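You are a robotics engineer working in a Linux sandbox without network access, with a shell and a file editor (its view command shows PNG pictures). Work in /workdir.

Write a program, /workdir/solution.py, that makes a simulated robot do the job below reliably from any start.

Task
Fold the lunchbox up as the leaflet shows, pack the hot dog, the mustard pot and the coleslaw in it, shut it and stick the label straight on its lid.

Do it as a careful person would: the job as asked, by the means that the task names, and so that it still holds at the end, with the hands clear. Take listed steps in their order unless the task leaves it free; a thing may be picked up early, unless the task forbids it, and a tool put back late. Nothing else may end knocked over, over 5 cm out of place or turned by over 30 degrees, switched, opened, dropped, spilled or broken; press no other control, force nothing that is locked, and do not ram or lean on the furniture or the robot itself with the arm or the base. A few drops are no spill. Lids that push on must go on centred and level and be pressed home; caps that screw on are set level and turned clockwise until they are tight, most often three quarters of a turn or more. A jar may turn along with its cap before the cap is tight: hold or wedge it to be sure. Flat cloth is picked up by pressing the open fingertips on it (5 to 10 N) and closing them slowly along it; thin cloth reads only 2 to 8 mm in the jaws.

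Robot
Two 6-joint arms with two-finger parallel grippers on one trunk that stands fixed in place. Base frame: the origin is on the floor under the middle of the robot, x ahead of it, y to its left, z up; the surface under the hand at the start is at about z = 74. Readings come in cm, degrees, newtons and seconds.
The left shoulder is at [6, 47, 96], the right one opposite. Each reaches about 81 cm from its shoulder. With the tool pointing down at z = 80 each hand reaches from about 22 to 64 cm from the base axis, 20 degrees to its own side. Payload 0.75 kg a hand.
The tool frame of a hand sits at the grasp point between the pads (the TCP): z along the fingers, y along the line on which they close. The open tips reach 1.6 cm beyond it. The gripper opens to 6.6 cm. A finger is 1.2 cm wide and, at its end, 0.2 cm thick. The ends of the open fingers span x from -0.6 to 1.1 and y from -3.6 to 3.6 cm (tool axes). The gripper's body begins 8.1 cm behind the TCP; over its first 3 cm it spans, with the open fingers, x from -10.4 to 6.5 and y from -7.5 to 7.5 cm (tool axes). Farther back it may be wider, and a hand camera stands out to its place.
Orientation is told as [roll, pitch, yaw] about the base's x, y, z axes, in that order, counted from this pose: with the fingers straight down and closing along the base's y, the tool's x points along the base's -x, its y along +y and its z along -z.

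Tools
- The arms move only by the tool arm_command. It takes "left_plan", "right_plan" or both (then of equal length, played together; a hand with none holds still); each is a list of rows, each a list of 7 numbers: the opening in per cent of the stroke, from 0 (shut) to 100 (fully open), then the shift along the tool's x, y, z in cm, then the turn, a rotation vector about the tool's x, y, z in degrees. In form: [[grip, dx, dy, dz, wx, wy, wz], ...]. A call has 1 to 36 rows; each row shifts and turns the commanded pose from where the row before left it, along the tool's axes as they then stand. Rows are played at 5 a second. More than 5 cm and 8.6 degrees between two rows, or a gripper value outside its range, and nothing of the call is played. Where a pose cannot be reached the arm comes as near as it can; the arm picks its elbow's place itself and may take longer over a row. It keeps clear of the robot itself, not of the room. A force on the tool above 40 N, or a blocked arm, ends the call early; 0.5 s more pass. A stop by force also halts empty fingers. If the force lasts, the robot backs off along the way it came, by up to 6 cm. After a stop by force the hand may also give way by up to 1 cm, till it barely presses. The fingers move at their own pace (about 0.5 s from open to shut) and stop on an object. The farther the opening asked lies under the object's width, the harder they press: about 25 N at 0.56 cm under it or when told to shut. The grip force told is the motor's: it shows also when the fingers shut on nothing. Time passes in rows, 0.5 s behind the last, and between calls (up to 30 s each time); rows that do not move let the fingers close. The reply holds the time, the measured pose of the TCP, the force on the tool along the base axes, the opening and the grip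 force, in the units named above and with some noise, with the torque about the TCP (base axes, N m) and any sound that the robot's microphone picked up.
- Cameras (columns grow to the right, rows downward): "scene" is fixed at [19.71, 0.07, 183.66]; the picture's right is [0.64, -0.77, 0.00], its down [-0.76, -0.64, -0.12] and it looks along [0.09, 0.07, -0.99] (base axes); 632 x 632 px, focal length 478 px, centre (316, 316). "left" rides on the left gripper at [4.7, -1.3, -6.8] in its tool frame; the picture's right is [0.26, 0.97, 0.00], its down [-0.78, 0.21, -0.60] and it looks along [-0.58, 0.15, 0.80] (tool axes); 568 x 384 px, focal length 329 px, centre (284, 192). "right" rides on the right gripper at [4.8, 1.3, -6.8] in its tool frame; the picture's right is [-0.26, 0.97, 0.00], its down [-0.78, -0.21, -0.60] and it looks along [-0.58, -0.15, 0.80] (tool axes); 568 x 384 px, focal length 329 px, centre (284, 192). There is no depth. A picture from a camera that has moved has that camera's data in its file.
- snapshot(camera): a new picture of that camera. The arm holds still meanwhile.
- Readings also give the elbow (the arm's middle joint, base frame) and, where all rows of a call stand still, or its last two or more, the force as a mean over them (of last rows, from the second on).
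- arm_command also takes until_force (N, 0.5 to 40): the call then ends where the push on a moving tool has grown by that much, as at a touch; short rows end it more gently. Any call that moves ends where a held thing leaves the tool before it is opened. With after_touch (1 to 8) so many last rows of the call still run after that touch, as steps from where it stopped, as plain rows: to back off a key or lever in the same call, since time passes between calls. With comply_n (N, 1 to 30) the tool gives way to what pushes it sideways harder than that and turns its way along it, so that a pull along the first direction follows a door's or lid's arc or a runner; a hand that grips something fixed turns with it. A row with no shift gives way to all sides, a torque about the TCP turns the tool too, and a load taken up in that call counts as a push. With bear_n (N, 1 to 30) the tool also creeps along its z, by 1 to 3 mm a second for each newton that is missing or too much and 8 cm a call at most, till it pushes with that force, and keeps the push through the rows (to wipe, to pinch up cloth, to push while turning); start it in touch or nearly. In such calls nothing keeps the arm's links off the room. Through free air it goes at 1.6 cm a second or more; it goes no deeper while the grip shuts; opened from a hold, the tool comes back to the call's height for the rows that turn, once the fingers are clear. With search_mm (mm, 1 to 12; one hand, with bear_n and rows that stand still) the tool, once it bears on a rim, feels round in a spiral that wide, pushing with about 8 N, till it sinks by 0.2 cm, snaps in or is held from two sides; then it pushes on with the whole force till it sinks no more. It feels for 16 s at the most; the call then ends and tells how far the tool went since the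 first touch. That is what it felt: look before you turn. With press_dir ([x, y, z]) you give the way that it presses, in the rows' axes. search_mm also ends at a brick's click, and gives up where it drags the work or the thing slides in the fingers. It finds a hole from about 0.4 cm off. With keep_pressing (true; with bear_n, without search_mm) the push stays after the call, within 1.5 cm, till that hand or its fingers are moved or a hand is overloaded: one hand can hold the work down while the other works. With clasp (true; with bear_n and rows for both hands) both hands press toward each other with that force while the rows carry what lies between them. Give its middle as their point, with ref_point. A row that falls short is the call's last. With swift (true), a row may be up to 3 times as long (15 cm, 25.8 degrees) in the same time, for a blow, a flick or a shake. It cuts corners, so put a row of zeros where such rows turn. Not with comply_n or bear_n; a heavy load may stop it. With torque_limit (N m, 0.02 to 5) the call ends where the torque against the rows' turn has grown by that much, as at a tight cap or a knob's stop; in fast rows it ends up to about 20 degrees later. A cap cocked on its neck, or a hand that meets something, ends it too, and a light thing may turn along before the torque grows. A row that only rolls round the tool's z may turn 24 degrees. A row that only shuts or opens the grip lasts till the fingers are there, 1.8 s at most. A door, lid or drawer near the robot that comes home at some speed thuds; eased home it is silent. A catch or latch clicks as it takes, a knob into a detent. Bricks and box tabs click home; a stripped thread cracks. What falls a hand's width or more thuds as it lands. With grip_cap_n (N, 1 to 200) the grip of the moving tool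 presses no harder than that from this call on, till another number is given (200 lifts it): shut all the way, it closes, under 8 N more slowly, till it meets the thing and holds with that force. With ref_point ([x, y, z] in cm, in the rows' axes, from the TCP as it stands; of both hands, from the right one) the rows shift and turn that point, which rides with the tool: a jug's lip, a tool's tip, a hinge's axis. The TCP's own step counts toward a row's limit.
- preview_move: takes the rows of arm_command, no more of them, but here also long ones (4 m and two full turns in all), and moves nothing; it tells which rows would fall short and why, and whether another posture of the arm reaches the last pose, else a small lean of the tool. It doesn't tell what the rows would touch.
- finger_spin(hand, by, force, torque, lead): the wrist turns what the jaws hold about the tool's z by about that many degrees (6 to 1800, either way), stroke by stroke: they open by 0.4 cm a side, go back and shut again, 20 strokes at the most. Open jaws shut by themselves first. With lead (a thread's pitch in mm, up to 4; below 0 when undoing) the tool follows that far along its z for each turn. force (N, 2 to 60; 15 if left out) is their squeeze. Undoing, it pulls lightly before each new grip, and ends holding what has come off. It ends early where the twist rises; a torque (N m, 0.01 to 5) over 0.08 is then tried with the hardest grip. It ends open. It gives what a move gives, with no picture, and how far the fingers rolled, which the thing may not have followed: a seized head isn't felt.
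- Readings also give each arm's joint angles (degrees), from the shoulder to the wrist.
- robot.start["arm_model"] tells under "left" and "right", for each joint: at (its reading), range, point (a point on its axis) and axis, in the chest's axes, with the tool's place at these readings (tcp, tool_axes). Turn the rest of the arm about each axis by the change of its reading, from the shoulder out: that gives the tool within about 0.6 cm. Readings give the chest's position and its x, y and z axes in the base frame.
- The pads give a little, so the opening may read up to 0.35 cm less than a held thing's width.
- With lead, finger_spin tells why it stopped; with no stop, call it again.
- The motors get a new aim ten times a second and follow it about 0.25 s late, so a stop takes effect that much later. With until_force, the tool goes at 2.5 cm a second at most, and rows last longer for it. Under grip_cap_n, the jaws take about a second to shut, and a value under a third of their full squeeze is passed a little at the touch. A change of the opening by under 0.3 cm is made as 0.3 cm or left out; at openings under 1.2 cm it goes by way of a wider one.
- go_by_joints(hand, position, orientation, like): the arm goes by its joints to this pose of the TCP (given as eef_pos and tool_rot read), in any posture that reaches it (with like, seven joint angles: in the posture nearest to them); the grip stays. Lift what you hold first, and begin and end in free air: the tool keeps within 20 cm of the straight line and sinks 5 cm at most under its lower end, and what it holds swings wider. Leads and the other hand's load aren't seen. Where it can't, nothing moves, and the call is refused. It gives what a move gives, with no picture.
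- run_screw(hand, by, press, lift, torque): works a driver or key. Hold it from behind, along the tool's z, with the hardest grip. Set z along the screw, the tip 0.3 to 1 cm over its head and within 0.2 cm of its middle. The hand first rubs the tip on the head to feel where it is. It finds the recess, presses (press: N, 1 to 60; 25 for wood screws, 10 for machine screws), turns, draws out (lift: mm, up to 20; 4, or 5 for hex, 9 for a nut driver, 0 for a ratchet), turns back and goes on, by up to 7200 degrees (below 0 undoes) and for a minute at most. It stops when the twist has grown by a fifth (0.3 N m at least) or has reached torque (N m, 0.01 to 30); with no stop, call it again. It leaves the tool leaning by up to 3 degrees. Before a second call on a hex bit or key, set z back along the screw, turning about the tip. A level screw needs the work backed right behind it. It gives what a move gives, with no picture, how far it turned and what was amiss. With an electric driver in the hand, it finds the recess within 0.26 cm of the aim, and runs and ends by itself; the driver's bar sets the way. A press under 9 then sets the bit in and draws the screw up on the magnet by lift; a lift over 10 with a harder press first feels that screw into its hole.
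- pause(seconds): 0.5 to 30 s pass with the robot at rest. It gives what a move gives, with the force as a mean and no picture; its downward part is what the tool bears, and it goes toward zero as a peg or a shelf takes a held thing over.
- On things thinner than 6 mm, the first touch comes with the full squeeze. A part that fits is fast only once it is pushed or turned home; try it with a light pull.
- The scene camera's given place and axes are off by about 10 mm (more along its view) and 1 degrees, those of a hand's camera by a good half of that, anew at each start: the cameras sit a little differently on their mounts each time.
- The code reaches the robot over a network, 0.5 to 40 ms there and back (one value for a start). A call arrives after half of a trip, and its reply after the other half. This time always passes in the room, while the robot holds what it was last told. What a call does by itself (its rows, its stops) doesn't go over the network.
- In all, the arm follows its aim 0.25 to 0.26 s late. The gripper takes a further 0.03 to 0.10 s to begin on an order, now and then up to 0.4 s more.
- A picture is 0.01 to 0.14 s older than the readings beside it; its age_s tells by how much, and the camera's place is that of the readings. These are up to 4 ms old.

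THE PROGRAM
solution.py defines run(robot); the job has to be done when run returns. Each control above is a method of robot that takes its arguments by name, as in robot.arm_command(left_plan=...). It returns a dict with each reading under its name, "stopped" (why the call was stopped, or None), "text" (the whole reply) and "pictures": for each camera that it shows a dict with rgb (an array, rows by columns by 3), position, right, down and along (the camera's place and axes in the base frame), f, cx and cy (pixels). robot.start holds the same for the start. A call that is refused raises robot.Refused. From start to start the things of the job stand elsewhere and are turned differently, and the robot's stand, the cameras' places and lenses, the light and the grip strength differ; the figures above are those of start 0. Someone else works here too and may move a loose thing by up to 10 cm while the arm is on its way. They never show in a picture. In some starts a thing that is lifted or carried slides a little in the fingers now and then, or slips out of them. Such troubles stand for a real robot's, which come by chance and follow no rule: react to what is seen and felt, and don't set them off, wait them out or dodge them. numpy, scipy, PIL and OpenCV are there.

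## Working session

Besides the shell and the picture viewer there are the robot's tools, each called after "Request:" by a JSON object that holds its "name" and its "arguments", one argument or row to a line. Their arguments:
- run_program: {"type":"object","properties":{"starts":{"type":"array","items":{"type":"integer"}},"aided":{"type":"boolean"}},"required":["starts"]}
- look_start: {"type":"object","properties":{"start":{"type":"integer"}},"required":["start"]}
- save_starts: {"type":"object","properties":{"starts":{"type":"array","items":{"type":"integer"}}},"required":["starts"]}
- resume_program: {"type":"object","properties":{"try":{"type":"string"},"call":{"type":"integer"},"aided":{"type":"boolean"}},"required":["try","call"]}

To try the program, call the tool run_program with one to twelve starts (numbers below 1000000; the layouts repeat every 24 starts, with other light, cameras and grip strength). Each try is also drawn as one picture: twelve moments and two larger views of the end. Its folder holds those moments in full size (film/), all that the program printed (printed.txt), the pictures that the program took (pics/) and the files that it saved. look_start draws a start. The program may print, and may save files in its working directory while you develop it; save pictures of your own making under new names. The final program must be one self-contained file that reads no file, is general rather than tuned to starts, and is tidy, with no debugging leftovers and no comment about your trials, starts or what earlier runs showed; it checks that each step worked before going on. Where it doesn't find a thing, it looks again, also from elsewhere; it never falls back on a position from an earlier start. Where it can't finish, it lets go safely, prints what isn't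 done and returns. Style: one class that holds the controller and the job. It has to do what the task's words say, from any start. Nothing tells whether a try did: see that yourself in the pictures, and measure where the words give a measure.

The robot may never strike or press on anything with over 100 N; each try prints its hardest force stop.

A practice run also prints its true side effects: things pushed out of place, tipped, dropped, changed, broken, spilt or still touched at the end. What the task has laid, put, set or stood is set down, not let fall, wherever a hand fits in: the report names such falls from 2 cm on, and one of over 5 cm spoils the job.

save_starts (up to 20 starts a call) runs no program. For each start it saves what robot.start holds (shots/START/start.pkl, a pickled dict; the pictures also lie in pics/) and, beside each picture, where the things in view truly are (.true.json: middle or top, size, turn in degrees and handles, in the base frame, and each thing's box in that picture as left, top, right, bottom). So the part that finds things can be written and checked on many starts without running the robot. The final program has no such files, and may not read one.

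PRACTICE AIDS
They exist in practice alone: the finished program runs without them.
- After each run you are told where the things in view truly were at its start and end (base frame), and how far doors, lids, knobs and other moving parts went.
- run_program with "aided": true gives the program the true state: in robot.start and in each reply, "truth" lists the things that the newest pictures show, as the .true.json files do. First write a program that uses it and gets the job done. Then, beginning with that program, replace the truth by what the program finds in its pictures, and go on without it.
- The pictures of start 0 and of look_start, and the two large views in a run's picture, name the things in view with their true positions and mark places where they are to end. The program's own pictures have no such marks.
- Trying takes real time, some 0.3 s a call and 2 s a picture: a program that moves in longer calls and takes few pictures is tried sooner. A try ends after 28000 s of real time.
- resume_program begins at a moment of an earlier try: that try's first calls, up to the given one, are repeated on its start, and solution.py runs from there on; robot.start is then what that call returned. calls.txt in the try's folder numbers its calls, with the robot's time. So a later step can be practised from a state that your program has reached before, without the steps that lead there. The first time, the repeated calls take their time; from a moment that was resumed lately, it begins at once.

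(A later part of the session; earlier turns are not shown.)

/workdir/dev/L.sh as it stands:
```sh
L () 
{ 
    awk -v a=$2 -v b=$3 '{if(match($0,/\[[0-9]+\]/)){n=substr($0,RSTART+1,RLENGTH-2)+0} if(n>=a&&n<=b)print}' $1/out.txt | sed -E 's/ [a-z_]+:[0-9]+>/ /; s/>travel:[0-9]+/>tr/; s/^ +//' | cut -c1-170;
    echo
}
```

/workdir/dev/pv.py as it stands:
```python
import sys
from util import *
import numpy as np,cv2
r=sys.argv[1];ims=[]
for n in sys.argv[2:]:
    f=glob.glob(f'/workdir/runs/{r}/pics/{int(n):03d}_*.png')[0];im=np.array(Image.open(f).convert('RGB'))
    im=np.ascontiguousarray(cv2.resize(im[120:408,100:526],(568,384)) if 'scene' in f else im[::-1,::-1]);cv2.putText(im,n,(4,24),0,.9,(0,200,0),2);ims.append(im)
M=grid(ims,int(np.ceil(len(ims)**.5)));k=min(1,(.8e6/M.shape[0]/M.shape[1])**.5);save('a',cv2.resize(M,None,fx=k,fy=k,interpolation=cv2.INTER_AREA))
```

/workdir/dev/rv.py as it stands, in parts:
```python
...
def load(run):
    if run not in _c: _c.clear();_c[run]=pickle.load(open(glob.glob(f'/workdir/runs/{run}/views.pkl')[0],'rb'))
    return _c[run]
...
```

```bash
cd /workdir/dev; python3 pv.py 148_start117 54 58 60 62; cat st.py; ls ../runs/148_start117; sed -n 1,200p h.py
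```

```text
from h import *
def state(run,n):
    s=Dev.__new__(Dev);s.__dict__.update(pickle.loads(pickle.load(open(f'/workdir/runs/{run}/states.pkl','rb'))[n]));return s
def picview(run,n):
    f=glob.glob(f'/workdir/runs/{run}/pics/{n:03d}_*.png')[0];im=np.array(Image.open(f).convert('RGB'));p=json.load(open(f[:-3]+'json'))
    v=SimpleNamespace(rgb=im,open=np.ones(im.shape[:2],np.float32),name=f[:-4].split('_')[-1],camera=SimpleNamespace(position=np.array(p['position']),R=np.array([p['right'],p['down'],p['along']]).T,focal=p['f'],centre=np.array([p['cx'],p['cy']])));LunchboxPacker.develop(v);return v
calls.txt
film
film.png
out.txt
pics
printed.txt
solution.py
states.pkl
views.pkl
"""dev harness around the final program"""
import sys,os,time,traceback,copy
sys.path[:0]=['/workdir/dev']
from util import pickle,json,glob,grid,Image
import importlib.util
_sp=importlib.util.spec_from_file_location('final',os.environ.get('FINAL','/workdir/src/final.py'));final=importlib.util.module_from_spec(_sp);sys.modules['final']=final;_sp.loader.exec_module(final)
from final import *
TN={'front':'front wall','back':'back wall','lid':'lid','flap':'tuck flap'};SH={'front':'F','back':'B','lid':'Lid','flap':'T','floor':'fl'}
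for h in HANDS:
    for a,b,c in(('front ear','front ear','FE'),('back ear','back ear','BE'),('outer','outer wall','O'),('top','wall top','T'),('inner','inner wall','I'),('wing','lid wing','W')):
        TN[f'{h} {a}']=f'{h} {b}';SH[f'{h} {a}']=h[0]+c
fm=lambda v,k=1:' '.join(f'{x:.{k}f}' for x in np.ravel(v))
def truebox(T):
    M={'lunchbox':0,'lunchbox back wall':6.4,'lunchbox front wall':-6.4,'lunchbox left outer wall':10.32j,'lunchbox right outer wall':-10.32j}
    N=[n for n in M if n in T]
    if len(N)<2: return np.r_[T['lunchbox']['centre'][:2],T['lunchbox']['yaw']+90] if 'lunchbox' in T else None
    a=np.array([M[n] for n in N]);b=np.array([complex(*T[n].get('pivot',T[n]['centre'])[:2]) for n in N])
    r=np.sum((b-b.mean())*np.conj(a-a.mean()));r/=abs(r);c=b.mean()-r*a.mean();return np.array([c.real,c.imag,np.degrees(np.angle(r))])
def trueang(T):
    A={k:T['lunchbox '+v]['now'] for k,v in TN.items() if 'lunchbox '+v in T};b=truebox(T)
    for w in('back','front'):
        for h in HANDS:
            e=T.get(f'lunchbox {h} {w} ear')
            if e and w not in A and b is not None: A[w]=np.degrees(np.arctan2(abs(e['axis'][2]),SIDE[h]*(np.array(e['axis'])@rot_z(b[2]))[0]))
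    return A
def trueplace(T,n):
    if n not in T: return None
    t=T[n];return np.r_[t['centre'][:2],(t['yaw']+90+180)%360-180 if n=='label' else (t['yaw']+90)%180-90 if n=='hot dog' else 0]
def overlay(s,v,small=False):
    im=v.rgb.copy();P,l,w=s.box_probes(v,s.box_model(s.angles))
    for u in project(v.camera,to_world(s.box,P[(l<8)&(w>.05)])):
        if abs(u).max()<2000: cv2.circle(im,tuple(np.rint(u).astype(int).tolist()),1 if v.name!='scene' else 0,(0,255,0),-1)
    return show(s,v,im)
def show(s,v,im):
    if v.name=='scene':
        u=project(v.camera,s.spot(3,0,4));im=cv2.resize(cv2.getRectSubPix(im,(284,192),tuple(map(float,u))),(568,384))
    else: im=im[::-1,::-1]
    return np.ascontiguousarray(im)
def packview(v): return dict(name=v.name,png=cv2.imencode('.png',v.rgb)[1],open=cv2.imencode('.png',v.open.astype(np.uint8))[1],camera=v.camera,T=v.T,n=v.n,joints=getattr(v,'joints',None),told=getattr(v,'told',None),hands=v.hands)
def loadview(d):
    v=SimpleNamespace(**{**d,'rgb':cv2.imdecode(d['png'],-1),'open':cv2.imdecode(d['open'],-1).astype(np.float32)});LunchboxPacker.develop(v);return v
class Stop(BaseException): pass
class Dev(LunchboxPacker):
    use=()      # which finders are replaced by the truth
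    until=None  # stop before this step
    def setup(s,resume=None):
        s.D=SimpleNamespace(n=0,views={},fits=[],states={},what='',t0=time.time(),count=0);s.shift=np.zeros(3)
        if resume:
            st=pickle.load(open(f'/workdir/runs/{resume[0]}/states.pkl','rb'))
            s.__dict__.update(pickle.loads(st[resume[1]]));s.D.n=resume[1];s.D.states={k:v for k,v in st.items() if k<resume[1]}
    def keep(s):
        s.D.states[s.D.n]=pickle.dumps({k:({a:b for a,b in v.items() if a!='pictures'} if k=='reading' else v) for k,v in s.__dict__.items() if k not in('robot','D')})
    def call(s,name,**kw):
        r=super().call(name,**kw);s.D.n+=1
        if name=='arm_command':
            o=f'  [{s.D.n}] {r["clock"]} '+'>'.join(f'{f.name}:{f.lineno}' for f in traceback.extract_stack() if f.filename.endswith('final.py') and f.name not in('work','attempt','move','play','go'))
            for h in HANDS:
                if h+'_plan' in kw and s.box is not None:
                    P=s.measured(h);o+=f' {h[0].upper()}({fm(to_local(s.box,P.p))}) e({fm((P.p-s.goal[h].p)@rot_z(s.box[2])*10,0)}) F({fm(r[h+"_force"],0)}) g{P.gap:.2f}'
            print(o)
        if name!='snapshot':
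            for l in r['text'].split('\n'):
                if l and not l.startswith(('left_','right_','clock','chest')) and 'allow a turn' not in l and 'stops so far' not in l: print('   !!',l[:200])
        return r
    def look(s,name):
        v=super().look(name);v.T={t['name']:t for t in s.reading.get('truth',[])};v.n=s.D.n;v.hands={h:s.measured(h) for h in HANDS};s.D.views[v.n]=packview(v);return v
    @staticmethod
    def merged(views):
        T={}
        for v in views: T.update(v.T)
        return T
    def calibrate(s):
        super().calibrate();T=s.merged(SimpleNamespace(T=v['T']) for v in s.D.views.values())
        if T: s.shift=s.box-truebox(T);print('* calibrated',fm(s.box),'err',fm(s.shift,2),'scene',s.scene_camera is not None)
    def fit_box(s,views,hinges,*a,**k):
        rec=dict(kind='box',what=s.D.what,views=[v.n for v in views],box=np.array(s.box),angles=dict(s.angles),hinges=dict(hinges),a=a,k=k,shift=s.shift,done=set(s.done));s.D.fits.append(rec)
        q=super().fit_box(views,hinges,*a,**k);T=s.merged(views);tb=truebox(T) if T else None
        if tb is None: print(f'* fit[{s.D.n}] q{q:.2f} ({fm(s.box)})',' '.join(f'{SH[n]}={s.angles[n]:.0f}' for n in hinges));return q
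        A=trueang(T)
        print(f'* fit[{s.D.n}] q{q:.2f} true({fm(tb+s.shift)}) err({fm(s.box-tb-s.shift)})',' '.join(f'{SH[n]}{"=" if n in hinges else "~"}{A[n]:.0f}'+(f'({s.angles[n]-A[n]:+.0f})' if abs(s.angles[n]-A[n])>3.5 else '') for n in A if n in hinges or abs(s.angles[n]-A[n])>6))
        if 'box' in s.use: s.box=tb+s.shift;s.angles={**s.angles,**A};return .5
        return q
    def found(s,kind,name,views,place,a,k):
        s.D.fits.append(dict(kind=kind,what=s.D.what,views=[v.n for v in views],box=np.array(s.box),angles=dict(s.angles),a=a,k=k,shift=s.shift))
        t=trueplace(s.merged(views),name)
        if t is not None: t=t+s.shift*[1,1,0]
        print(f'* {name}[{s.D.n}]',None if place is None else f'({fm(place)})','' if t is None else f'true({fm(t)})' if place is None else f'err({fm(np.r_[(place-t)[:2],(place-t+90)[2]%180-90])})');return t
    def find_food(s,views,*a,**k):
        p=super().find_food(views,*a,**k);t=s.found('food',a[0],views,p,a,k)
        if 'food' in s.use: return t if t is not None and abs(t-a[1])[:2].max()<a[2]+1 else None
        return p
    def find_label(s,views,*a,**k):
        p=super().find_label(views,*a,**k);t=s.found('label','label',views,p,a,k);return t if 'label' in s.use else p
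    def attempt(s,what,step):
        s.keep();s.D.what=what;print(f'## [{s.D.n}] {s.reading["clock"]:.0f}s {what}')
        if s.until and s.until(what): raise Stop
        return super().attempt(what,step)
    watch=();cams=('scene',);every=1
    def move(s,ways,speed=12.0,dwell=0,**kw):
        st=[f for f in traceback.extract_stack() if f.name in s.watch]
        if not st: return super().move(ways,speed,dwell,**kw)
        n=max(map(len,ways.values()))
        for k in range(0,n,s.every):
            super().move({h:w[min(k,len(w)-1):k+s.every] for h,w in ways.items()},speed,dwell*(k+s.every>=n),**kw);s.see(f'{st[-1].lineno}.{k}')
    def see(s,tag,cams=None):
        V=[s.look(c) for c in cams or s.cams];T=s.merged(V);A=trueang(T);old=getattr(s.D,'told',{});ch={k:v for k,v in A.items() if abs(v-old.get(k,s.angles[k]))>2.5};s.D.told={**old,**ch};b=truebox(T)
        print(f'% {tag}','' if b is None else fm(b+s.shift-s.box),' '.join(f'{SH[k]}={v:.0f}' for k,v in ch.items()))
        for v in V[:getattr(s,'shown',1)]:
            im=show(s,v,v.rgb);cv2.putText(im,tag,(4,24),0,.9,(0,200,0),2);s.D.shots=getattr(s.D,'shots',[])+[im]
        return T
    def finish(s):
        if hasattr(s.D,'shots'):
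            n=len(s.D.shots);M=grid(s.D.shots,int(np.ceil(n**.5)));k=min(.8,(.8e6/M.shape[0]/M.shape[1])**.5);Image.fromarray(M).save('see.png');Image.fromarray(cv2.resize(M,None,fx=k,fy=k,interpolation=cv2.INTER_AREA)).save('/workdir/v/see.png')
        s.keep();pickle.dump(s.D.states,open('states.pkl','wb'));pickle.dump((s.D.views,s.D.fits),open('views.pkl','wb'))
def lab(cls,robot,resume=None,fn=None):
    sys.stdout=open('out.txt','w',buffering=1)
    s=cls(robot);s.setup(resume)
    try: fn(s) if fn else s.work()
    except Stop: pass
    except Exception as e: print('## CRASH',[f'{os.path.basename(f.filename)}:{f.lineno}' for f in traceback.extract_tb(e.__traceback__)][1:],repr(e)[:300])
    s.finish();print(f'## end [{s.D.n}] {s.reading["clock"]:.0f}s real {time.time()-s.D.t0:.0f}s');sys.stdout.close();sys.stdout=sys.__stdout__
    return s
def peek(robot,name='a'):
    from util import save
    P={c:robot.snapshot(camera=c) for c in('scene','left','right')};T={t['name']:t for r in P.values() for t in r.get('truth',[])}
    p=P['scene']['pictures']['scene'];from util import proj
    u=proj({k:np.array(v) for k,v in p.items()},[38,6,80]);ims=[cv2.resize(cv2.getRectSubPix(p['rgb'],(284,192),tuple(map(float,u))),(568,384))]+[P[c]['pictures'][c]['rgb'][::-1,::-1] for c in HANDS]
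    save(name,cv2.resize(grid(ims,3),None,fx=.8,fy=.8,interpolation=cv2.INTER_AREA));print(fm(truebox(T)),T.get('lunchbox',{}).get('tilt'),{SH[k]:round(v) for k,v in trueang(T).items()})
```

View /workdir/v/a.png

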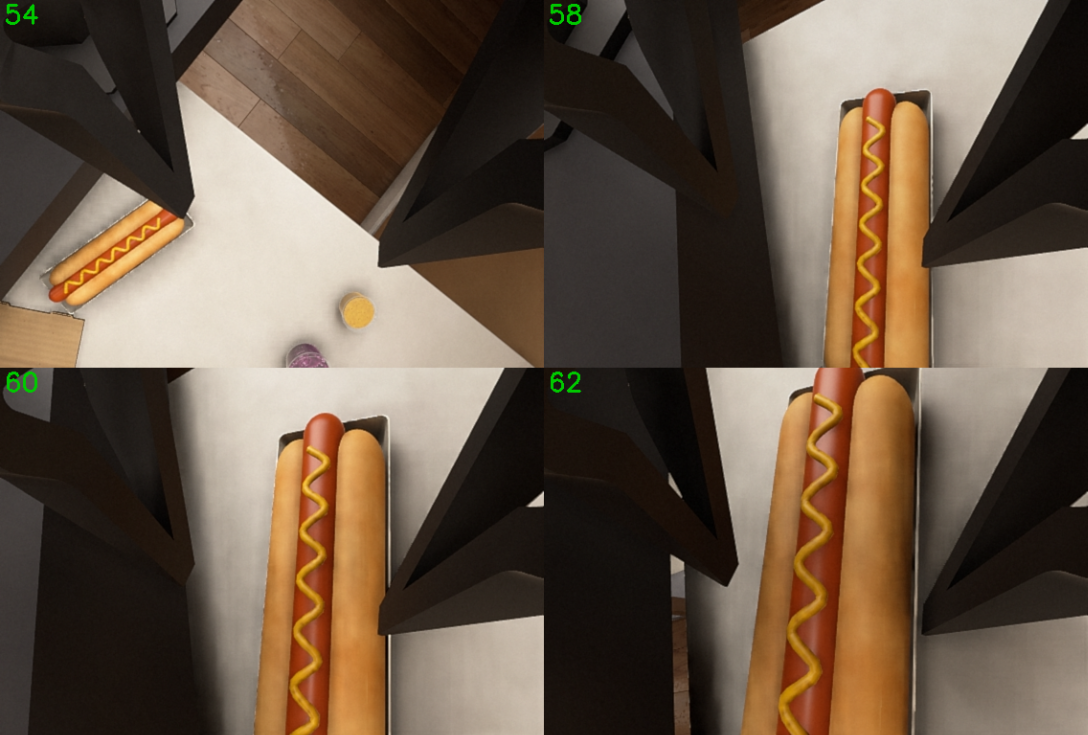

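```bash
cd /workdir/dev; ls ../runs/148_start117/film ../runs/148_start117/pics | tail -40 | tr '\n' ' '; python3 - <<'EOF'
from st import *
V,F=pickle.load(open('/workdir/runs/148_start117/views.pkl','rb'))
for n in (52,76):
    v=V[n];p=v['hands']['left'];print(n,p.p,np.round(p.R,2),v['T'].get('hot dog'))
EOF
grep -l "hot dog is not in the fingers" ../runs/1[2-4]*/out.txt ../runs/1[2-4]*/printed.txt; sed -n 50,60p ../runs/148_start117/calls.txt | cut -c1-200
```

```text
042_left.json 042_left.png 044_left.json 044_left.png 046_left.json 046_left.png 050_left.json 050_left.png 052_left.json 052_left.png 054_left.json 054_left.png 058_left.json 058_left.png 060_left.json 060_left.png 062_left.json 062_left.png 076_left.json 076_left.png 077_right.json 077_right.png 078_scene.json 078_scene.png 080_left.json 080_left.png 083_left.json 083_left.png 086_left.json 086_left.png 089_left.json 089_left.png 091_left.json 091_left.png 106_left.json 106_left.png 107_right.json 107_right.png 108_scene.json 108_scene.png 52 [22.87 28.95 75.39] [[-0.25 -0.86 -0.45]
 [-0.86  0.41 -0.3 ]
 [ 0.44  0.31 -0.84]] {'name': 'hot dog', 'centre': [23.3, 29.2, 75.8], 'size': [16.6, 5.4, 3.6], 'yaw': -107.0, 'tilt': 0, 'foot_top_z': [74.0, 77.6]}
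76 [22.01 29.38 75.25] [[-0.28 -0.85 -0.46]
 [-0.86  0.43 -0.28]
 [ 0.44  0.31 -0.84]] {'name': 'hot dog', 'centre': [22.2, 29.7, 75.8], 'size': [16.6, 5.4, 3.6], 'yaw': -110.0, 'tilt': 0, 'foot_top_z': [74.0, 77.6]}
../runs/122_start4/out.txt
../runs/148_start117/out.txt
../runs/148_start99/out.txt
../runs/123_start40/printed.txt
../runs/134_start83/printed.txt
../runs/134_start85/printed.txt
50 69.5 s snapshot
51 70.7 s arm_command
52 70.7 s snapshot
53 73.7 s arm_command
54 75.7 s arm_command
55 77.0 s go_by_joints
56 77.8 s go_by_joints
57 78.5 s arm_command
58 83.1 s arm_command
59 83.8 s go_by_joints
60 85.2 s arm_command
```

View /workdir/runs/148_start117/film.png

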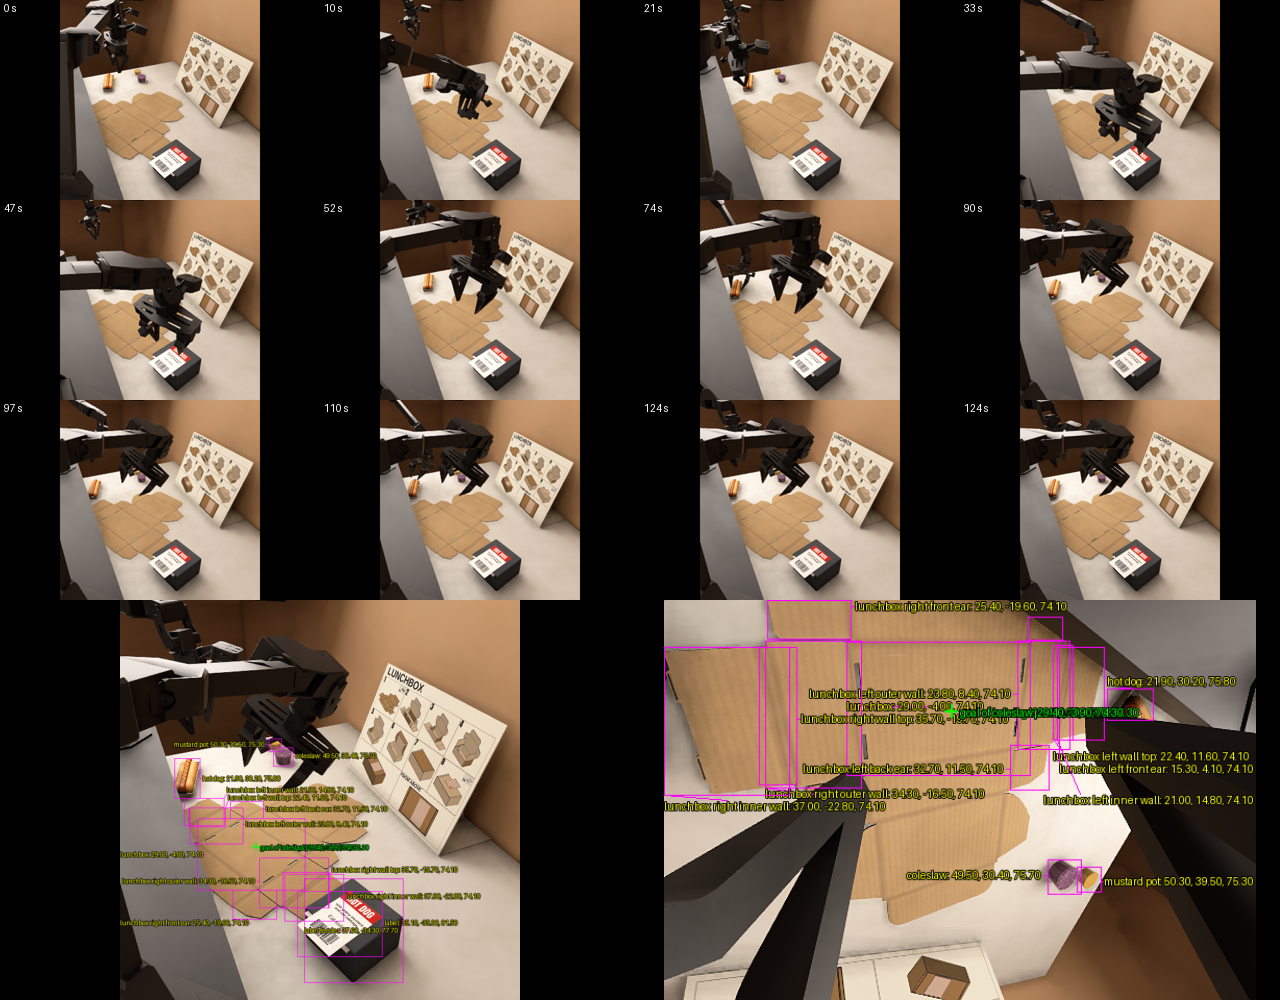

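```bash
cd /workdir/runs; . ../dev/L.sh; grep -n "##\|While" 148_start99/out.txt; L 148_start99 30 75 | grep -v "^$" | cut -c1-140 | grep -B6 -A2 "not in the fingers"; echo ......; tail -62 148_start99/out.txt | sed -E 's/ [a-z_]+:[0-9]+>/ /; s/>travel:[0-9]+/>tr/; s/^ +//' | cut -c1-170
```

```text
1:## [0] 0s find the blank
17:## [30] 48s make room
38:While trying to make room: the hot dog is not in the fingers
39:## [49] 72s take stock
46:## [61] 84s make room
155:## [175] 203s raise the back wall
187:While trying to raise the back wall: the box is not where it should be
188:## [211] 299s take stock
196:## [224] 324s raise the back wall
202:While trying to raise the back wall: the fingers did not get hold of the wing
203:## [229] 344s take stock
208:## [237] 360s raise the back wall
209:## end [237] 360s real 504s
* hot dog[43] (30.9 41.7 62.0) err(0.4 0.7 -1.0)
[44] 64.3 put_aside:1190>pick:1122 L(-18.0 31.1 1.0) e(-2 -1 0) F(3 -0 5) g5.28
[45] 65.0 put_aside:1190>pick:1124>carry:1128 L(-18.1 31.1 2.0) e(-2 -1 -2) F(-1 1 -10) g5.28
[46] 69.5 put_aside:1191>carry:1128 L(-21.3 35.0 5.4) e(-1 -1 -0) F(-3 0 -1) g3.38
!! stopped in row 16 (left hand): the held thing left the tool; the commanded pose is now the measured one
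[49] 71.8 put_aside:1191>carry:1128 L(-21.3 35.1 5.4) e(-1 0 -0) F(7 0 -5) g0.00
While trying to make room: the hot dog is not in the fingers
## [49] 72s take stock
[50] 73.7 <genexpr>:1915>take_stock:1898>let_go:1894>tr L(-19.9 33.3 23.8) e(2 -1 -2) F(2 1 -6) g6.57
......
* hot dog[167] (30.5 45.5 9.5) err(0.4 0.0 0.5)
* coleslaw[167] (57.5 46.3 0.0) 
* mustard pot[167] (49.7 46.1 0.0) err(0.1 -0.1 0.0)
[168] 200.8 survey:961>tr L(-2.9 15.8 26.0) e(-2 1 -0) F(-0 1 4) g6.61 R(-2.7 -15.6 25.9) e(0 0 -1) F(7 9 -0) g6.57
* fit[171] q0.24 true(30.1 6.8 -0.3) err(0.1 0.0 -0.0) 
[172] 203.1 survey:961>tr L(5.6 13.4 28.8) e(-1 -1 -2) F(-10 3 -4) g6.61 R(5.8 -13.7 29.1) e(1 -2 1) F(-11 -9 -4) g6.57
* fit[175] q0.28 true(30.1 6.8 -0.3) err(-0.0 0.0 -0.0) 
## [175] 203s raise the back wall
[176] 207.8 take_wing:1289>lift_wing:1272>pin:1075>tr R(20.1 -5.1 2.1) e(1 -1 3) F(-13 -12 5) g0.00
[177] 209.4 take_wing:1289>lift_wing:1272>pin:1076 R(20.3 -5.0 0.4) e(3 -0 1) F(-3 -6 23) g0.00
[178] 211.9 take_wing:1289>lift_wing:1275>pry:1250>tr L(19.9 11.9 3.8) e(-1 -0 1) F(-11 9 3) g6.61
[179] 213.1 take_wing:1289>lift_wing:1275>pry:1251 L(19.8 12.1 0.4) e(-2 1 2) F(-0 0 10) g6.61
[180] 215.8 take_wing:1289>lift_wing:1275>pry:1255 L(19.9 10.5 4.2) e(-1 -3 -0) F(0 1 -6) g3.80
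[181] 216.7 take_wing:1289>lift_wing:1276 L(19.8 13.1 4.5) e(-2 1 -2) F(14 -9 -6) g6.61
[182] 218.1 take_wing:1289>lift_wing:1277 L(12.9 12.9 5.6) e(-1 -1 -1) F(11 -8 -4) g6.61
* fit[184] q0.13 true(30.2 6.8 -0.4) err(-0.4 1.3 -3.2) lW=5
[185] 219.6 take_wing:1289>lift_wing:1275>pry:1250>tr L(19.8 12.2 3.6) e(-2 2 -1) F(-13 7 2) g6.61
[186] 220.7 take_wing:1289>lift_wing:1275>pry:1251 L(19.8 12.1 0.4) e(-2 2 2) F(-3 1 13) g6.61
[187] 223.5 take_wing:1289>lift_wing:1275>pry:1255 L(19.9 10.5 4.1) e(-1 -1 1) F(-0 3 -8) g3.84
[188] 224.4 take_wing:1289>lift_wing:1276 L(19.9 12.9 4.4) e(-1 1 -2) F(15 -9 -5) g6.57
[189] 225.7 take_wing:1289>lift_wing:1277 L(12.9 13.0 5.4) e(-1 2 -2) F(10 -7 -5) g6.57
* fit[191] q0.12 true(30.2 6.8 -0.4) err(-0.4 1.1 -2.6) lW=22(+4)
[192] 228.2 take_wing:1289>lift_wing:1280 R(20.9 -5.1 0.4) e(3 1 1) F(6 2 19) g0.00
[193] 235.9 take_wing:1294>tr L(21.0 15.2 5.7) e(-0 1 -0) F(-14 2 4) g3.88
[194] 239.6 take_wing:1295 L(20.3 10.5 1.3) e(0 3 3) F(-0 4 8) g0.19
[195] 240.9 take_wing:1297>pinch:1079>grip:496 L(20.3 10.5 1.3) e(0 3 3) F(-0 3 9) g0.19
[196] 245.3 fold_back:1306 R(-3.0 -11.6 0.4) e(0 4 0) F(-0 2 16) g0.00
[197] 253.0 fold_back:1308 L(14.1 10.8 11.9) e(1 3 2) F(-8 2 6) g0.19
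[198] 254.2 fold_back:1308 L(15.5 10.7 11.0) e(1 2 2) F(-4 2 6) g0.19
[199] 256.9 fold_back:1311 L(26.4 10.6 10.4) e(-1 -1 -3) F(-17 1 6) g0.19 R(7.3 -11.3 0.4) e(-9 5 0) F(-9 -2 15) g0.00
* fit[201] q0.10 true(40.7 6.6 -1.3) err(-1.8 1.4 1.6) 
[202] 261.4 set_back_crease:1338 L(1.7 10.3 13.3) e(1 -2 1) F(11 -6 -8) g0.19 R(-2.2 -11.7 0.4) e(-6 6 0) F(-7 1 20) g0.00
[203] 263.3 set_back_crease:1339 R(-1.7 -12.6 6.6) e(-1 -3 -8) F(5 8 -10) g0.00
[204] 267.7 set_back_crease:1340 L(-4.4 10.7 9.1) e(-2 2 0) F(-4 11 8) g0.19 R(5.6 -9.0 2.8) e(27 -30 -8) F(21 -6 -8) g0.00
[205] 269.4 set_back_crease:1343 L(-5.8 10.8 6.9) e(2 3 5) F(3 4 11) g0.19 R(2.7 -7.4 1.9) e(6 -14 -10) F(5 -4 2) g0.00
[207] 293.5 set_back_crease:1345 R(-2.9 -19.0 11.9) e(1 -0 -1) F(9 5 -5) g0.00
[208] 297.6 set_back_crease:1346 L(6.6 10.6 14.3) e(1 1 3) F(-9 2 6) g0.23
[209] 299.4 grip:496 R(-3.0 -19.2 11.9) e(0 -2 -1) F(6 5 -5) g6.57
* fit[211] q-0.01 true(46.7 6.8 36.5) err(-2.6 6.4 -11.2) B~96(-8) lBE~-20(+20) lO~6(-6) lW~-38(+38)
While trying to raise the back wall: the box is not where it should be
## [211] 299s take stock
[212] 301.9 <genexpr>:1915>take_stock:1898>let_go:1893 L(6.5 10.7 14.6) e(1 2 2) F(10 -2 -7) g3.00
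[213] 308.5 <genexpr>:1915>take_stock:1898>let_go:1894>tr L(-8.7 36.2 23.9) e(0 2 -1) F(9 0 4) g6.42
[215] 312.4 <genexpr>:1915>take_stock:1898>let_go:1894>tr R(-9.2 -51.9 24.0) e(0 1 -0) F(9 2 1) g6.57
[217] 316.8 <genexpr>:1915>take_stock:1901>survey:961>tr L(-5.6 12.6 26.5) e(-0 -1 5) F(-7 4 -3) g6.42 R(-5.6 -12.9 26.2) e(0 -2 2) F(-9 -8 -4) g6.57
* fit[220] q-0.00 true(46.9 6.7 35.2) err(-1.2 2.5 -5.9) F=1 B=88 Lid=-0(+6) T=0(+14) lFE=9(+53) lBE=-20(+40) lO=6(-6) lT=-0(+100) lI=-1(+89) lW=-12 rFE=1(+7) rW=-26(+12)
[221] 324.3 <genexpr>:1915>take_stock:1901>survey:961>tr L(1.1 11.5 29.1) e(-0 2 1) F(-12 3 -4) g6.42 R(1.2 -11.3 29.2) e(1 -1 2) F(-12 -8 -3) g6.57
* fit[224] q0.36 true(46.9 6.7 35.2) err(-0.0 0.1 0.3) F=1 B=88 Lid=-0 T=0 lFE=9 lBE=-20 lO=6 lT=-0 lI=-1(+5) lW=-12 rFE=1(+15) rW=-26(+4)
## [224] 324s raise the back wall
[225] 333.0 take_wing:1291>pin:1075>tr R(-3.2 -12.5 1.8) e(-2 -5 -1) F(-3 -1 4) g0.00
[226] 334.3 take_wing:1291>pin:1076 R(-3.0 -12.5 0.5) e(0 -5 2) F(1 -4 24) g0.00
[227] 339.8 take_wing:1294>tr L(5.9 16.5 14.7) e(1 0 -1) F(-6 3 4) g3.91
[228] 342.6 take_wing:1295 L(6.8 10.6 14.0) e(-0 1 -0) F(-8 2 6) g0.00
[229] 343.9 take_wing:1297>pinch:1079>grip:496 L(6.9 10.5 14.0) e(0 0 -0) F(-7 1 5) g0.00
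While trying to raise the back wall: the fingers did not get hold of the wing
## [229] 344s take stock
[230] 350.3 <genexpr>:1915>take_stock:1898>let_go:1894>tr L(7.8 40.0 24.4) e(0 -1 4) F(2 -1 -6) g6.38
[232] 355.4 <genexpr>:1915>take_stock:1898>let_go:1894>tr R(-43.1 -31.5 24.2) e(2 0 2) F(8 0 0) g6.57
[234] 359.9 <genexpr>:1915>take_stock:1901>survey:961>tr L(-5.6 12.7 26.0) e(-1 1 0) F(-7 8 -2) g6.38 R(-6.0 -12.8 26.0) e(-1 -1 0) F(-14 -8 -2) g6.57
* fit[237] q0.34 true(46.8 5.9 33.9) err(-0.1 0.1 0.5) Lid=-0 T=0(+6) lFE=9(+5) lO=7 lT=-0 lW=-12 rFE=1(+13) rBE=-14 rO=-1 rT=1 rW=-26(+8) B=82 F=1
## [237] 360s raise the back wall
## end [237] 360s real 504s
```

```bash
cd /workdir; cat src/p5.py
```

```text
    # ---- Packing

    def packed(self, name):
        return (abs(to_local(self.box, to_world(self.food[name], ZERO))) < [6, 9, 1]).all()

    def way_in(self, name, aside=0.0):
        """Open poses from beside the lid down to the place of a piece of food in the box."""
        x, y, azimuth, tilt = PACKING[name]
        R = self.facing(azimuth, tilt)
        release = pose_at(self.spot(x, y + aside, 1.3) + R[:, 2] * [1, 1, 0], R, min(STROKE, FOOD[name][1] + .8))
        return [shifted(release, self.toward(*shift)) for shift in ((-2.5, 5, 7.3), (0, 2, 7.3), (0, 0, 7), ZERO)]

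    def look_inside(self, name):
        """Where a piece of food lies in the box."""
        self.survey('left')
        for azimuth, tilt, height in ((-30, 15, 18), (-60, 24, 24)):
            self.travel({'left': self.lookout('left', self.spot(0, 0, 3), self.box[2] + azimuth, tilt, height)})
            place = self.find_food([self.look('left')], name, np.r_[self.box[:2], self.box[2] + 90], 9, 27, .3)
            if place is not None:
                self.food[name] = place
                if self.packed(name):
                    return to_local(self.box, to_world(place, ZERO))
        raise RuntimeError(f'the {name} is not in the box')

    def pack(self, name):
        def plan():
            grips = [(room - self.strain('left', pose), pose)
                     for pose, _, room in self.food_grips(name, PACKING[name][3:])]
            if not grips:
                raise RuntimeError(f'there is no room to take the {name}')
            return max(grips, key=lambda grip: grip[0])[1]

        if name == 'hot dog':
            self.hold_box('right', PACKING_PLACE)
            self.go('right', pressed(self.handle(), 10))
        else:
            self.release_box()
            self.survey()
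        self.seek_food(name)
        if not self.packed(name):
            *way, release = self.way_in(name)
            lifted, beside = raised(self.pick(name, plan), 4.4), pose_at(self.spot(-3, 25, 5.4), release.R)
            self.carry(name, lifted, *self.sweep('left', lifted, beside), speed=12)
            self.carry(name, raised(beside, 3.2), *way, speed=12)
            self.set_down(name, release)
            self.go('left', *way[::-1], speed=8, grip_cap_n=200)
        x, y, _ = self.look_inside(name)
        if name == 'hot dog' and x < 2:
            self.settle_hot_dog(y)
        del self.food[name]
        self.done.add(name)

    def settle_hot_dog(self, aside):
        """Centre the hot dog between the sides, then slide it to the back, where the hand has no room."""
        def at(x, z, lean=0):
            return pose_at(self.spot(x, 0, z), rot_z(self.box[2]) @ rot_y(-lean) @ aim(*PACKING['hot dog'][2:]))

        if abs(aside) > .4:
            down, (*way, release) = self.way_in('hot dog', np.clip(aside, -4, 4)), self.way_in('hot dog')
            self.travel({'left': down[0]})
            self.go('left', *down, speed=8)
            self.go('left', shifted(down[-1], gap=0), dwell=6, grip_cap_n=5)
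            self.set_down('hot dog', release)
            self.go('left', *way[::-1], speed=8, grip_cap_n=200)
        self.travel({'left': at(-4, 9)})
        self.go('left', at(-4, 1.8), at(-2, 1.8, 3), at(.55, 1.8, 9), at(-.7, 1.8, 5), at(-2, 9), speed=5)

    # ---- The lid

    def fold_wing(self, hand):
        """Turn a wing in with one finger and squeeze it against the lid to set its crease."""
        def at(angle):
            give = 2 * ramp(angle - rest, 0, 40) * max(cos(angle), -.15)
            x, y = WALL - give - 4.2 * sin(angle), 9.2 - .5 * ramp(angle, 60, 120) + 4.2 * cos(angle)
            pose = self.inward(hand, x + .25 * cos(angle), y + .25 * sin(angle), 12.3, 70,
                               np.interp(angle, [20, 90], [22, 0]), 0)
            return pose_at(pose.p, pose.R, 5.5 if angle < 100 else 6.9 - x, -np.sign(pose.R[:, 1] @ self.toward(1, 0)))

        self.hold_box(OTHER[hand], LID_PLACE)
        self.go(OTHER[hand], pressed(self.handle(), 18))
        outward, rest = self.toward(0, 8 * SIDE[hand]), self.angles[f'{hand} wing']
        self.travel({hand: shifted(at(rest - 30), outward)})
        self.expect(f'{hand} wing', 92, 30, 130)
        self.go(hand, at(rest - 30))
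        self.go(hand, *map(at, np.linspace(rest - 30, 90, 8)), speed=5)
        self.go(hand, *map(at, (105, 120, 135, 150)), speed=2.5, dwell=2)
        self.call('pause', seconds=10)
        self.go(hand, at(135), at(110), at(88), shifted(at(88), outward), speed=8)
        self.doubt('lid', 'flap')
        self.survey()

    @staticmethod
    def on_flap(lid, flap, radius, off=0.0):
        """x and z of a point at a radius from the tuck flap's crease and some way off its outer face."""
        return (WALL - LID * sin(lid) - radius * sin(lid + flap) + off * cos(lid + flap),
                WALL + LID * cos(lid) + radius * cos(lid + flap) + off * sin(lid + flap))

    def fold_flap(self):
        def at(lid, flap, gap=0.0, radius=1.4):
            x, z = self.on_flap(lid, flap, radius)
            return self.inward('left', x, 4, z, 22, roll=0, lean=-lid - flap, gap=gap)

        self.hold_box('right', LID_PLACE)
        lid, flap = self.angles['lid'], self.angles['flap']
        self.travel({'left': at(lid, flap, STROKE, 7.5)})
        self.go('left', at(lid, flap, STROKE))
        self.pinch('left', 'tuck flap')
        self.expect('lid', 5, -30, 45)
        self.expect('flap', 54, -20, 100)
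        self.go('left', *(at(np.interp(share, [0, .4], [lid, -5]), flap + share * (110 - flap))
                          for share in np.linspace(0, 1, 12)[1:]), dwell=5)
        self.go('left', at(5, 80), at(15, 55))
        self.go('left', at(8, 56), at(8, 56, 4), at(8, 56, 4), at(8, 56, 4, 8), speed=8)
        self.survey()

    def shut_lid(self):
        """Ride the flap's crease with a finger on either side, and steer the flap behind the front wall."""
        def astride(x, z, lean, gap, finger, force):
            pose = self.inward('left', x, -1.5, z, 13, roll=0, lean=lean)
            return pose_at(pose.p, pose.R, gap, finger * np.sign(pose.R[:, 1] @ self.toward(1, 0)), -force * UP)

        def by_flap(lid, flap, force=0, gap=6.2, off=.25):
            x, z = self.on_flap(lid, flap, 4, off)
            depth = .15 - (x - WALL) * cos(lid) - (z - WALL) * sin(lid)
            lean = np.degrees(np.arccos(np.clip(depth / gap, -1, 1))) - lid
            return astride(x, z, min(np.interp(lid, [0, 30], [-10, 0]), lean), gap, -1, force)

        def by_lid(lid, lean, radius):
            return astride(WALL - radius * sin(lid), WALL + .25 + radius * cos(lid), lean, STROKE, 1, 5)

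        def on_wall(out, up):
            tilt = np.interp(self.box[1] - self.feeder_edge(), [24, 28], [45, 55])
            pose = self.inward('right', 2, 9.85 + out, WALL + .1 + up, tilt, 15, 100)
            return pose_at(pose.p, pose.R, 1, 1)

        if (abs(self.box - LID_PLACE) > [2, 3, 8]).any():
            self.hold_box('right', LID_PLACE)
        self.release_box()
        self.survey()
        lid, flap = self.angles['lid'], self.angles['flap']
        self.travel({'left': by_flap(lid, flap - 4, off=2), 'right': on_wall(3, 2)})
        self.go('right', on_wall(1.6, .6), on_wall(0, .6), on_wall(0, 0), pressed(on_wall(0, 0), 14), speed=5)
        self.expect('lid', 90, -10, 95)
        self.expect('flap', 89, -20, 120)
        self.go('left', by_flap(lid, flap + 6), by_flap(max(lid, .6 * lid + 9), 92, 4), by_flap(max(lid, 25), 102, 4),
                speed=5)
        for angle, fold in ((36, 110), (48, 114), (60, 116), (68, 114)):
            self.trim('left')
            self.go('left', by_flap(angle, fold, 5, 4.9), speed=4)
        self.trim('left')
        self.go('left', by_lid(71, -22, 8.2), speed=3, dwell=2)
        self.go('left', by_lid(80, -8, 8.2), by_lid(90, 0, 9), speed=2)
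        self.bias['left'] = np.zeros(6)
        self.go('left', *[by_lid(95, 0, 9)] * 5, raised(by_lid(90, 0, 9), 6))
        self.go('right', on_wall(0, 0), on_wall(.3, 1.5), on_wall(4, 4))
        self.survey()
        if self.angles['lid'] > 86:
            self.done.add('shut')

    # ---- The label

    @staticmethod
    def label_grip(place, point, tilt, swing, gap):
        """The right hand with its lower fingertip at a point and its fingers closing along the label."""
        return pose_at(to_world(place, point), rot_z(place[2]) @ rot_y(-tilt) @ rot_x(swing) @ aim(0, 0, -90), gap, 1)

    def at_label(self, tilt, swing, bend, gap=STROKE, back=0.0):
        """The lower fingertip under the label's overhanging end when that is bent up by some angle."""
        x = 1.3 * sin(tilt) - 2.9 - 2.8 * cos(bend) - back
        z = max(2.8 * sin(bend) - 1.3 * cos(tilt), -.55 * STROKE * sin(tilt))
        return self.label_grip(self.label, [x, 0, LABEL_HEIGHT + z], tilt, swing, gap)

    def over_lid(self, length, aside, swing, angle, gap=0.0):
        """The hand when so much label rises at an angle from its far end on the lid."""
        point = [5.9 - length * cos(angle), aside, 6.4 + length * sin(angle)]
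        return self.label_grip(self.label_target(), point, 50, swing, gap)

    def label_target(self):
        return np.r_[self.spot(0, LABEL_Y)[:2], self.box[2]]

    def free_label(self):
        """Look closely at the label, and nudge its feeder until a finger fits between the label and the stand."""
        def at_corner(way, height, tilt, force=0):
            point = to_world(place, [way - 4, 5.2 - .3 * max(way, 0), LABEL_HEIGHT + height])
            return pose_at(point, aim(0, tilt), push=force * np.array([1, -.4, .15]))

        for _ in range(6):
            self.travel({'right': self.lookout('right', to_world(self.label, LABEL_HEIGHT * UP), self.label[2], 8, 21)})
            place = self.find_label([self.look('right')], self.label, 4, 24)
            if place is None:
                raise RuntimeError('the label is not where it was seen')
            self.label = place
            lack = 3.3 - block_distance(FURNITURE['stand'], to_world(place, [[-5.7, 0, LABEL_HEIGHT]]))
            if lack < 0:
                return
            way, tilt = min(2.6, 1.4 * lack + .5), np.interp(lack, [1.5, 3], [0, -12])
            self.travel({'right': at_corner(-.4, 3, tilt)})
            self.go('right', at_corner(-.4, -.7, tilt), at_corner(0, -.85, 0), at_corner(.2, -.85, 3, 12),
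                    at_corner(way, -.8, 8, 12), at_corner(way - .6, -.7, 6), at_corner(way - .6, 1, 0), speed=1.5)
        raise RuntimeError('there is no room to take the label')

    def take_label(self):
        """Scoop the overhanging end up with one finger, pinch it and peel the label off its feeder."""
        def before(tilt, swing, margin):
            return self.at_label(tilt, swing, 0, back=margin + 1.3 * sin(tilt))

        def merit(option):
            tilt, swing, margin = option
            poses = [shifted(before(*option), share * peel) for share in (0, .4, .8, 1.4)]
            poses += [self.showing(swing), *(self.over_lid(9.65, 0, swing, angle) for angle in (52, 10))]
            room = min(self.room('right', pose, self.surroundings('label', 'feeder')) for pose in poses)
            if room < -50:
                return -np.inf
            joints = np.array([self.solve('right', pose) for pose in poses])
            ease = min(joints[:, 4].min(), 20) + .5 * min(joints[:, 2].min(), 40) - .05 * np.ptp(joints, axis=0).max()
            strain = max(self.strain('right', pose) for pose in poses)
            return 30 * min(room, 1.3) + 100 * min(room, .6) + 2 * ease - 20 * strain + tilt + 60 * margin

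        self.seek_label()
        self.free_label()
        peel = rot_z(self.label[2]) @ [5.6, 0, 10.7]
        tilt, swing, margin = max(itertools.product(range(15, 41, 5), (0, -12, 12), (1, .8, .6)), key=merit)
        at = partial(self.at_label, tilt, swing)
        self.travel({'right': raised(before(tilt, swing, margin), 4)})
        self.go('right', before(tilt, swing, margin), speed=6)
        self.go('right', *map(at, np.linspace(0, 90 - tilt, 5)),
                *(at(90 - tilt, gap) for gap in (5.4, 4.2, 3, 2, 1, 0, 0, 0)), speed=2)
        self.go('right', shifted(self.goal['right'], peel), speed=4)
        return swing

    def showing(self, swing):
        return self.label_grip(self.label_target(), [-3.95, 0, 16], 90, swing, 0)

    def show_label(self, swing):
        """Hold the label level under the other hand's camera, and see how it sits in the fingers."""
        target = self.label_target()
        self.go('right', *self.sweep('right', self.goal['right'], self.showing(swing)), speed=16)
        for azimuth, tilt in ((-90, 12), (-120, 20)):
            self.travel({'left': self.lookout('left', to_world(target, [2, 0, 16]), azimuth, tilt, 28)})
            place = self.find_label([self.look('left')], target, 4, 32, 14.7, droop=.3, least=.6)
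            if place is not None:
                along, aside, _ = to_local(place, self.measured('right').p)
                return np.clip(6.6 - .85 * along, 8.3, 10.3), aside - .15, max(-16, swing + target[2] - place[2])
        raise RuntimeError('the label is not in the fingers')

    def on_label(self, x, y=LABEL_Y, lean=-6):
        return self.inward('left', x, y, 6.3, lean=lean, gap=3.5)

    def label_on_lid(self):
        """Where on the lid the label lies."""
        place = self.find_label(self.survey(), self.label_target(), 5, 24, WALL)
        if place is None:
            self.done.discard('label laid')
            raise RuntimeError('the label is not on the lid')
        return to_local(self.box, to_world(place, ZERO))

    def lay_label(self):
        """Land the label's far end on the lid and lay the rest down after it."""
        swing = self.take_label()
        self.survey('left')
        self.travel({'left': raised(self.parked('left'), 4)})
        laying = partial(self.over_lid, *self.show_label(swing))
        self.travel({'left': shifted(self.on_label(0, lean=0), self.toward(0, 24, 8))})
        self.go('right', raised(laying(52), 2))
        self.go('right', laying(52), speed=3, dwell=2)
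        self.go('right', *map(laying, (45, 38, 31, 24, 17, 10)), speed=4)
        self.pin('left', self.on_label(3.8, lean=6), 6)
        self.go('right', *(laying(10, gap) for gap in (1, 2, 2, 2)))
        self.go('right', *(shifted(laying(10, 2), self.toward(x, 0, z)) for x, z in ((-1.5, -.4), (-3, 1.2))), speed=2)
        self.done.add('label laid')
        self.move({hand: [raised(self.goal[hand], 6)] for hand in HANDS})

    def press_label(self):
        middle, y, _ = self.label_on_lid()
        dabs = [self.on_label(x, y) for x in np.clip(middle + np.linspace(5, -5, 11), -5.4, 5.6)]
        self.travel({'right': self.parked('right'), 'left': raised(dabs[0], 3)})
        self.go('left', *(pose for dab in dabs for pose in (
            raised(dab, .9), raised(dab, .5), dab, pressed(dab, 6), pressed(dab, 6), raised(dab, .7))))
        self.go('left', raised(self.goal['left'], 5))
        self.label_on_lid()
        self.done.add('labelled')

    # ---- The whole job

    def next_step(self):
        """The first thing that is not yet as it should be, and the step that sees to it."""
        angles, done = self.angles, self.done
        begun = any(angles[f'{hand} back ear'] > 45 for hand in HANDS)
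        steps = [('find the blank', 'calibrated' in done, self.calibrate),
                 ('make room', 'laid out' in done, self.lay_out),
                 ('raise the back wall', begun or angles['back'] >= 68 and angles['front'] >= 12, self.fold_back),
                 ('raise the front wall', begun or angles['front'] >= 70, self.fold_front)]
        steps += [(f'fold the {hand} ears', min(angles[f'{hand} front ear'], angles[f'{hand} back ear']) >= 70,
                   partial(self.fold_ears, hand)) for hand in ('right', 'left')]
        steps += [(f'lock the {hand} side', f'{hand} side' in done, partial(self.fold_side, hand)) for hand in HANDS]
        steps += [(f'pack the {name}', name in done, partial(self.pack, name)) for name in FOOD]
        if 'shut' not in done:
            steps += [(f'fold the {hand} wing', angles[f'{hand} wing'] >= 80, partial(self.fold_wing, hand))
                      for hand in ('right', 'left')]
            steps += [('fold the tuck flap', angles['flap'] >= 35, self.fold_flap), ('shut the lid', False, self.shut_lid)]
        steps += [('lay the label on the lid', 'label laid' in done, self.lay_label),
                  ('press the label on', 'labelled' in done, self.press_label)]
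        return [(what, step) for what, finished, step in steps if not finished]

    def let_go(self):
        """Put down what is carried, open the fingers and draw both hands back."""
        self.bias = {hand: np.zeros(6) for hand in HANDS}
        if self.carried:
            hand, pose = self.carried
            self.carried = None
            self.go(hand, raised(self.goal[hand], max(0, pose.p[2] + 8 - self.goal[hand].p[2])), raised(pose, 8, 0),
                    raised(pose, 0, 0), pose, dwell=3)
        for hand in sorted(HANDS, key=self.holds):
            if self.holds(hand):
                self.release_box()
            elif .1 < self.measured(hand).gap < 3:
                self.go(hand, raised(self.goal[hand], .4), raised(self.goal[hand], .4, 3), dwell=3, grip_cap_n=200)
            self.travel({hand: self.parked(hand)})
            self.anchor(hand, self.parked(hand))

    def take_stock(self):
        self.let_go()
        if 'calibrated' in self.done:
            self.unsure.update(self.loose_hinges())
            self.survey()

    def attempt(self, what, step):
        self.tries[what] += 1
        try:
            step()
        except (RuntimeError, ValueError) as trouble:
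            print(f'While trying to {what}: {trouble}')
            return False
        return True

    def work(self):
        steps = self.next_step()
        while steps and self.tries[steps[0][0]] < 5:
            if not (self.attempt(*steps[0]) or any(self.attempt('take stock', self.take_stock) for _ in range(3))):
                break
            steps = self.next_step()
        any(self.attempt('let go', self.let_go) for _ in range(3))
        print('Not done: ' + ', '.join(what for what, _ in steps) if steps else 'The lunchbox is packed and labelled.')


def run(robot):
    LunchboxPacker(robot).work()
```

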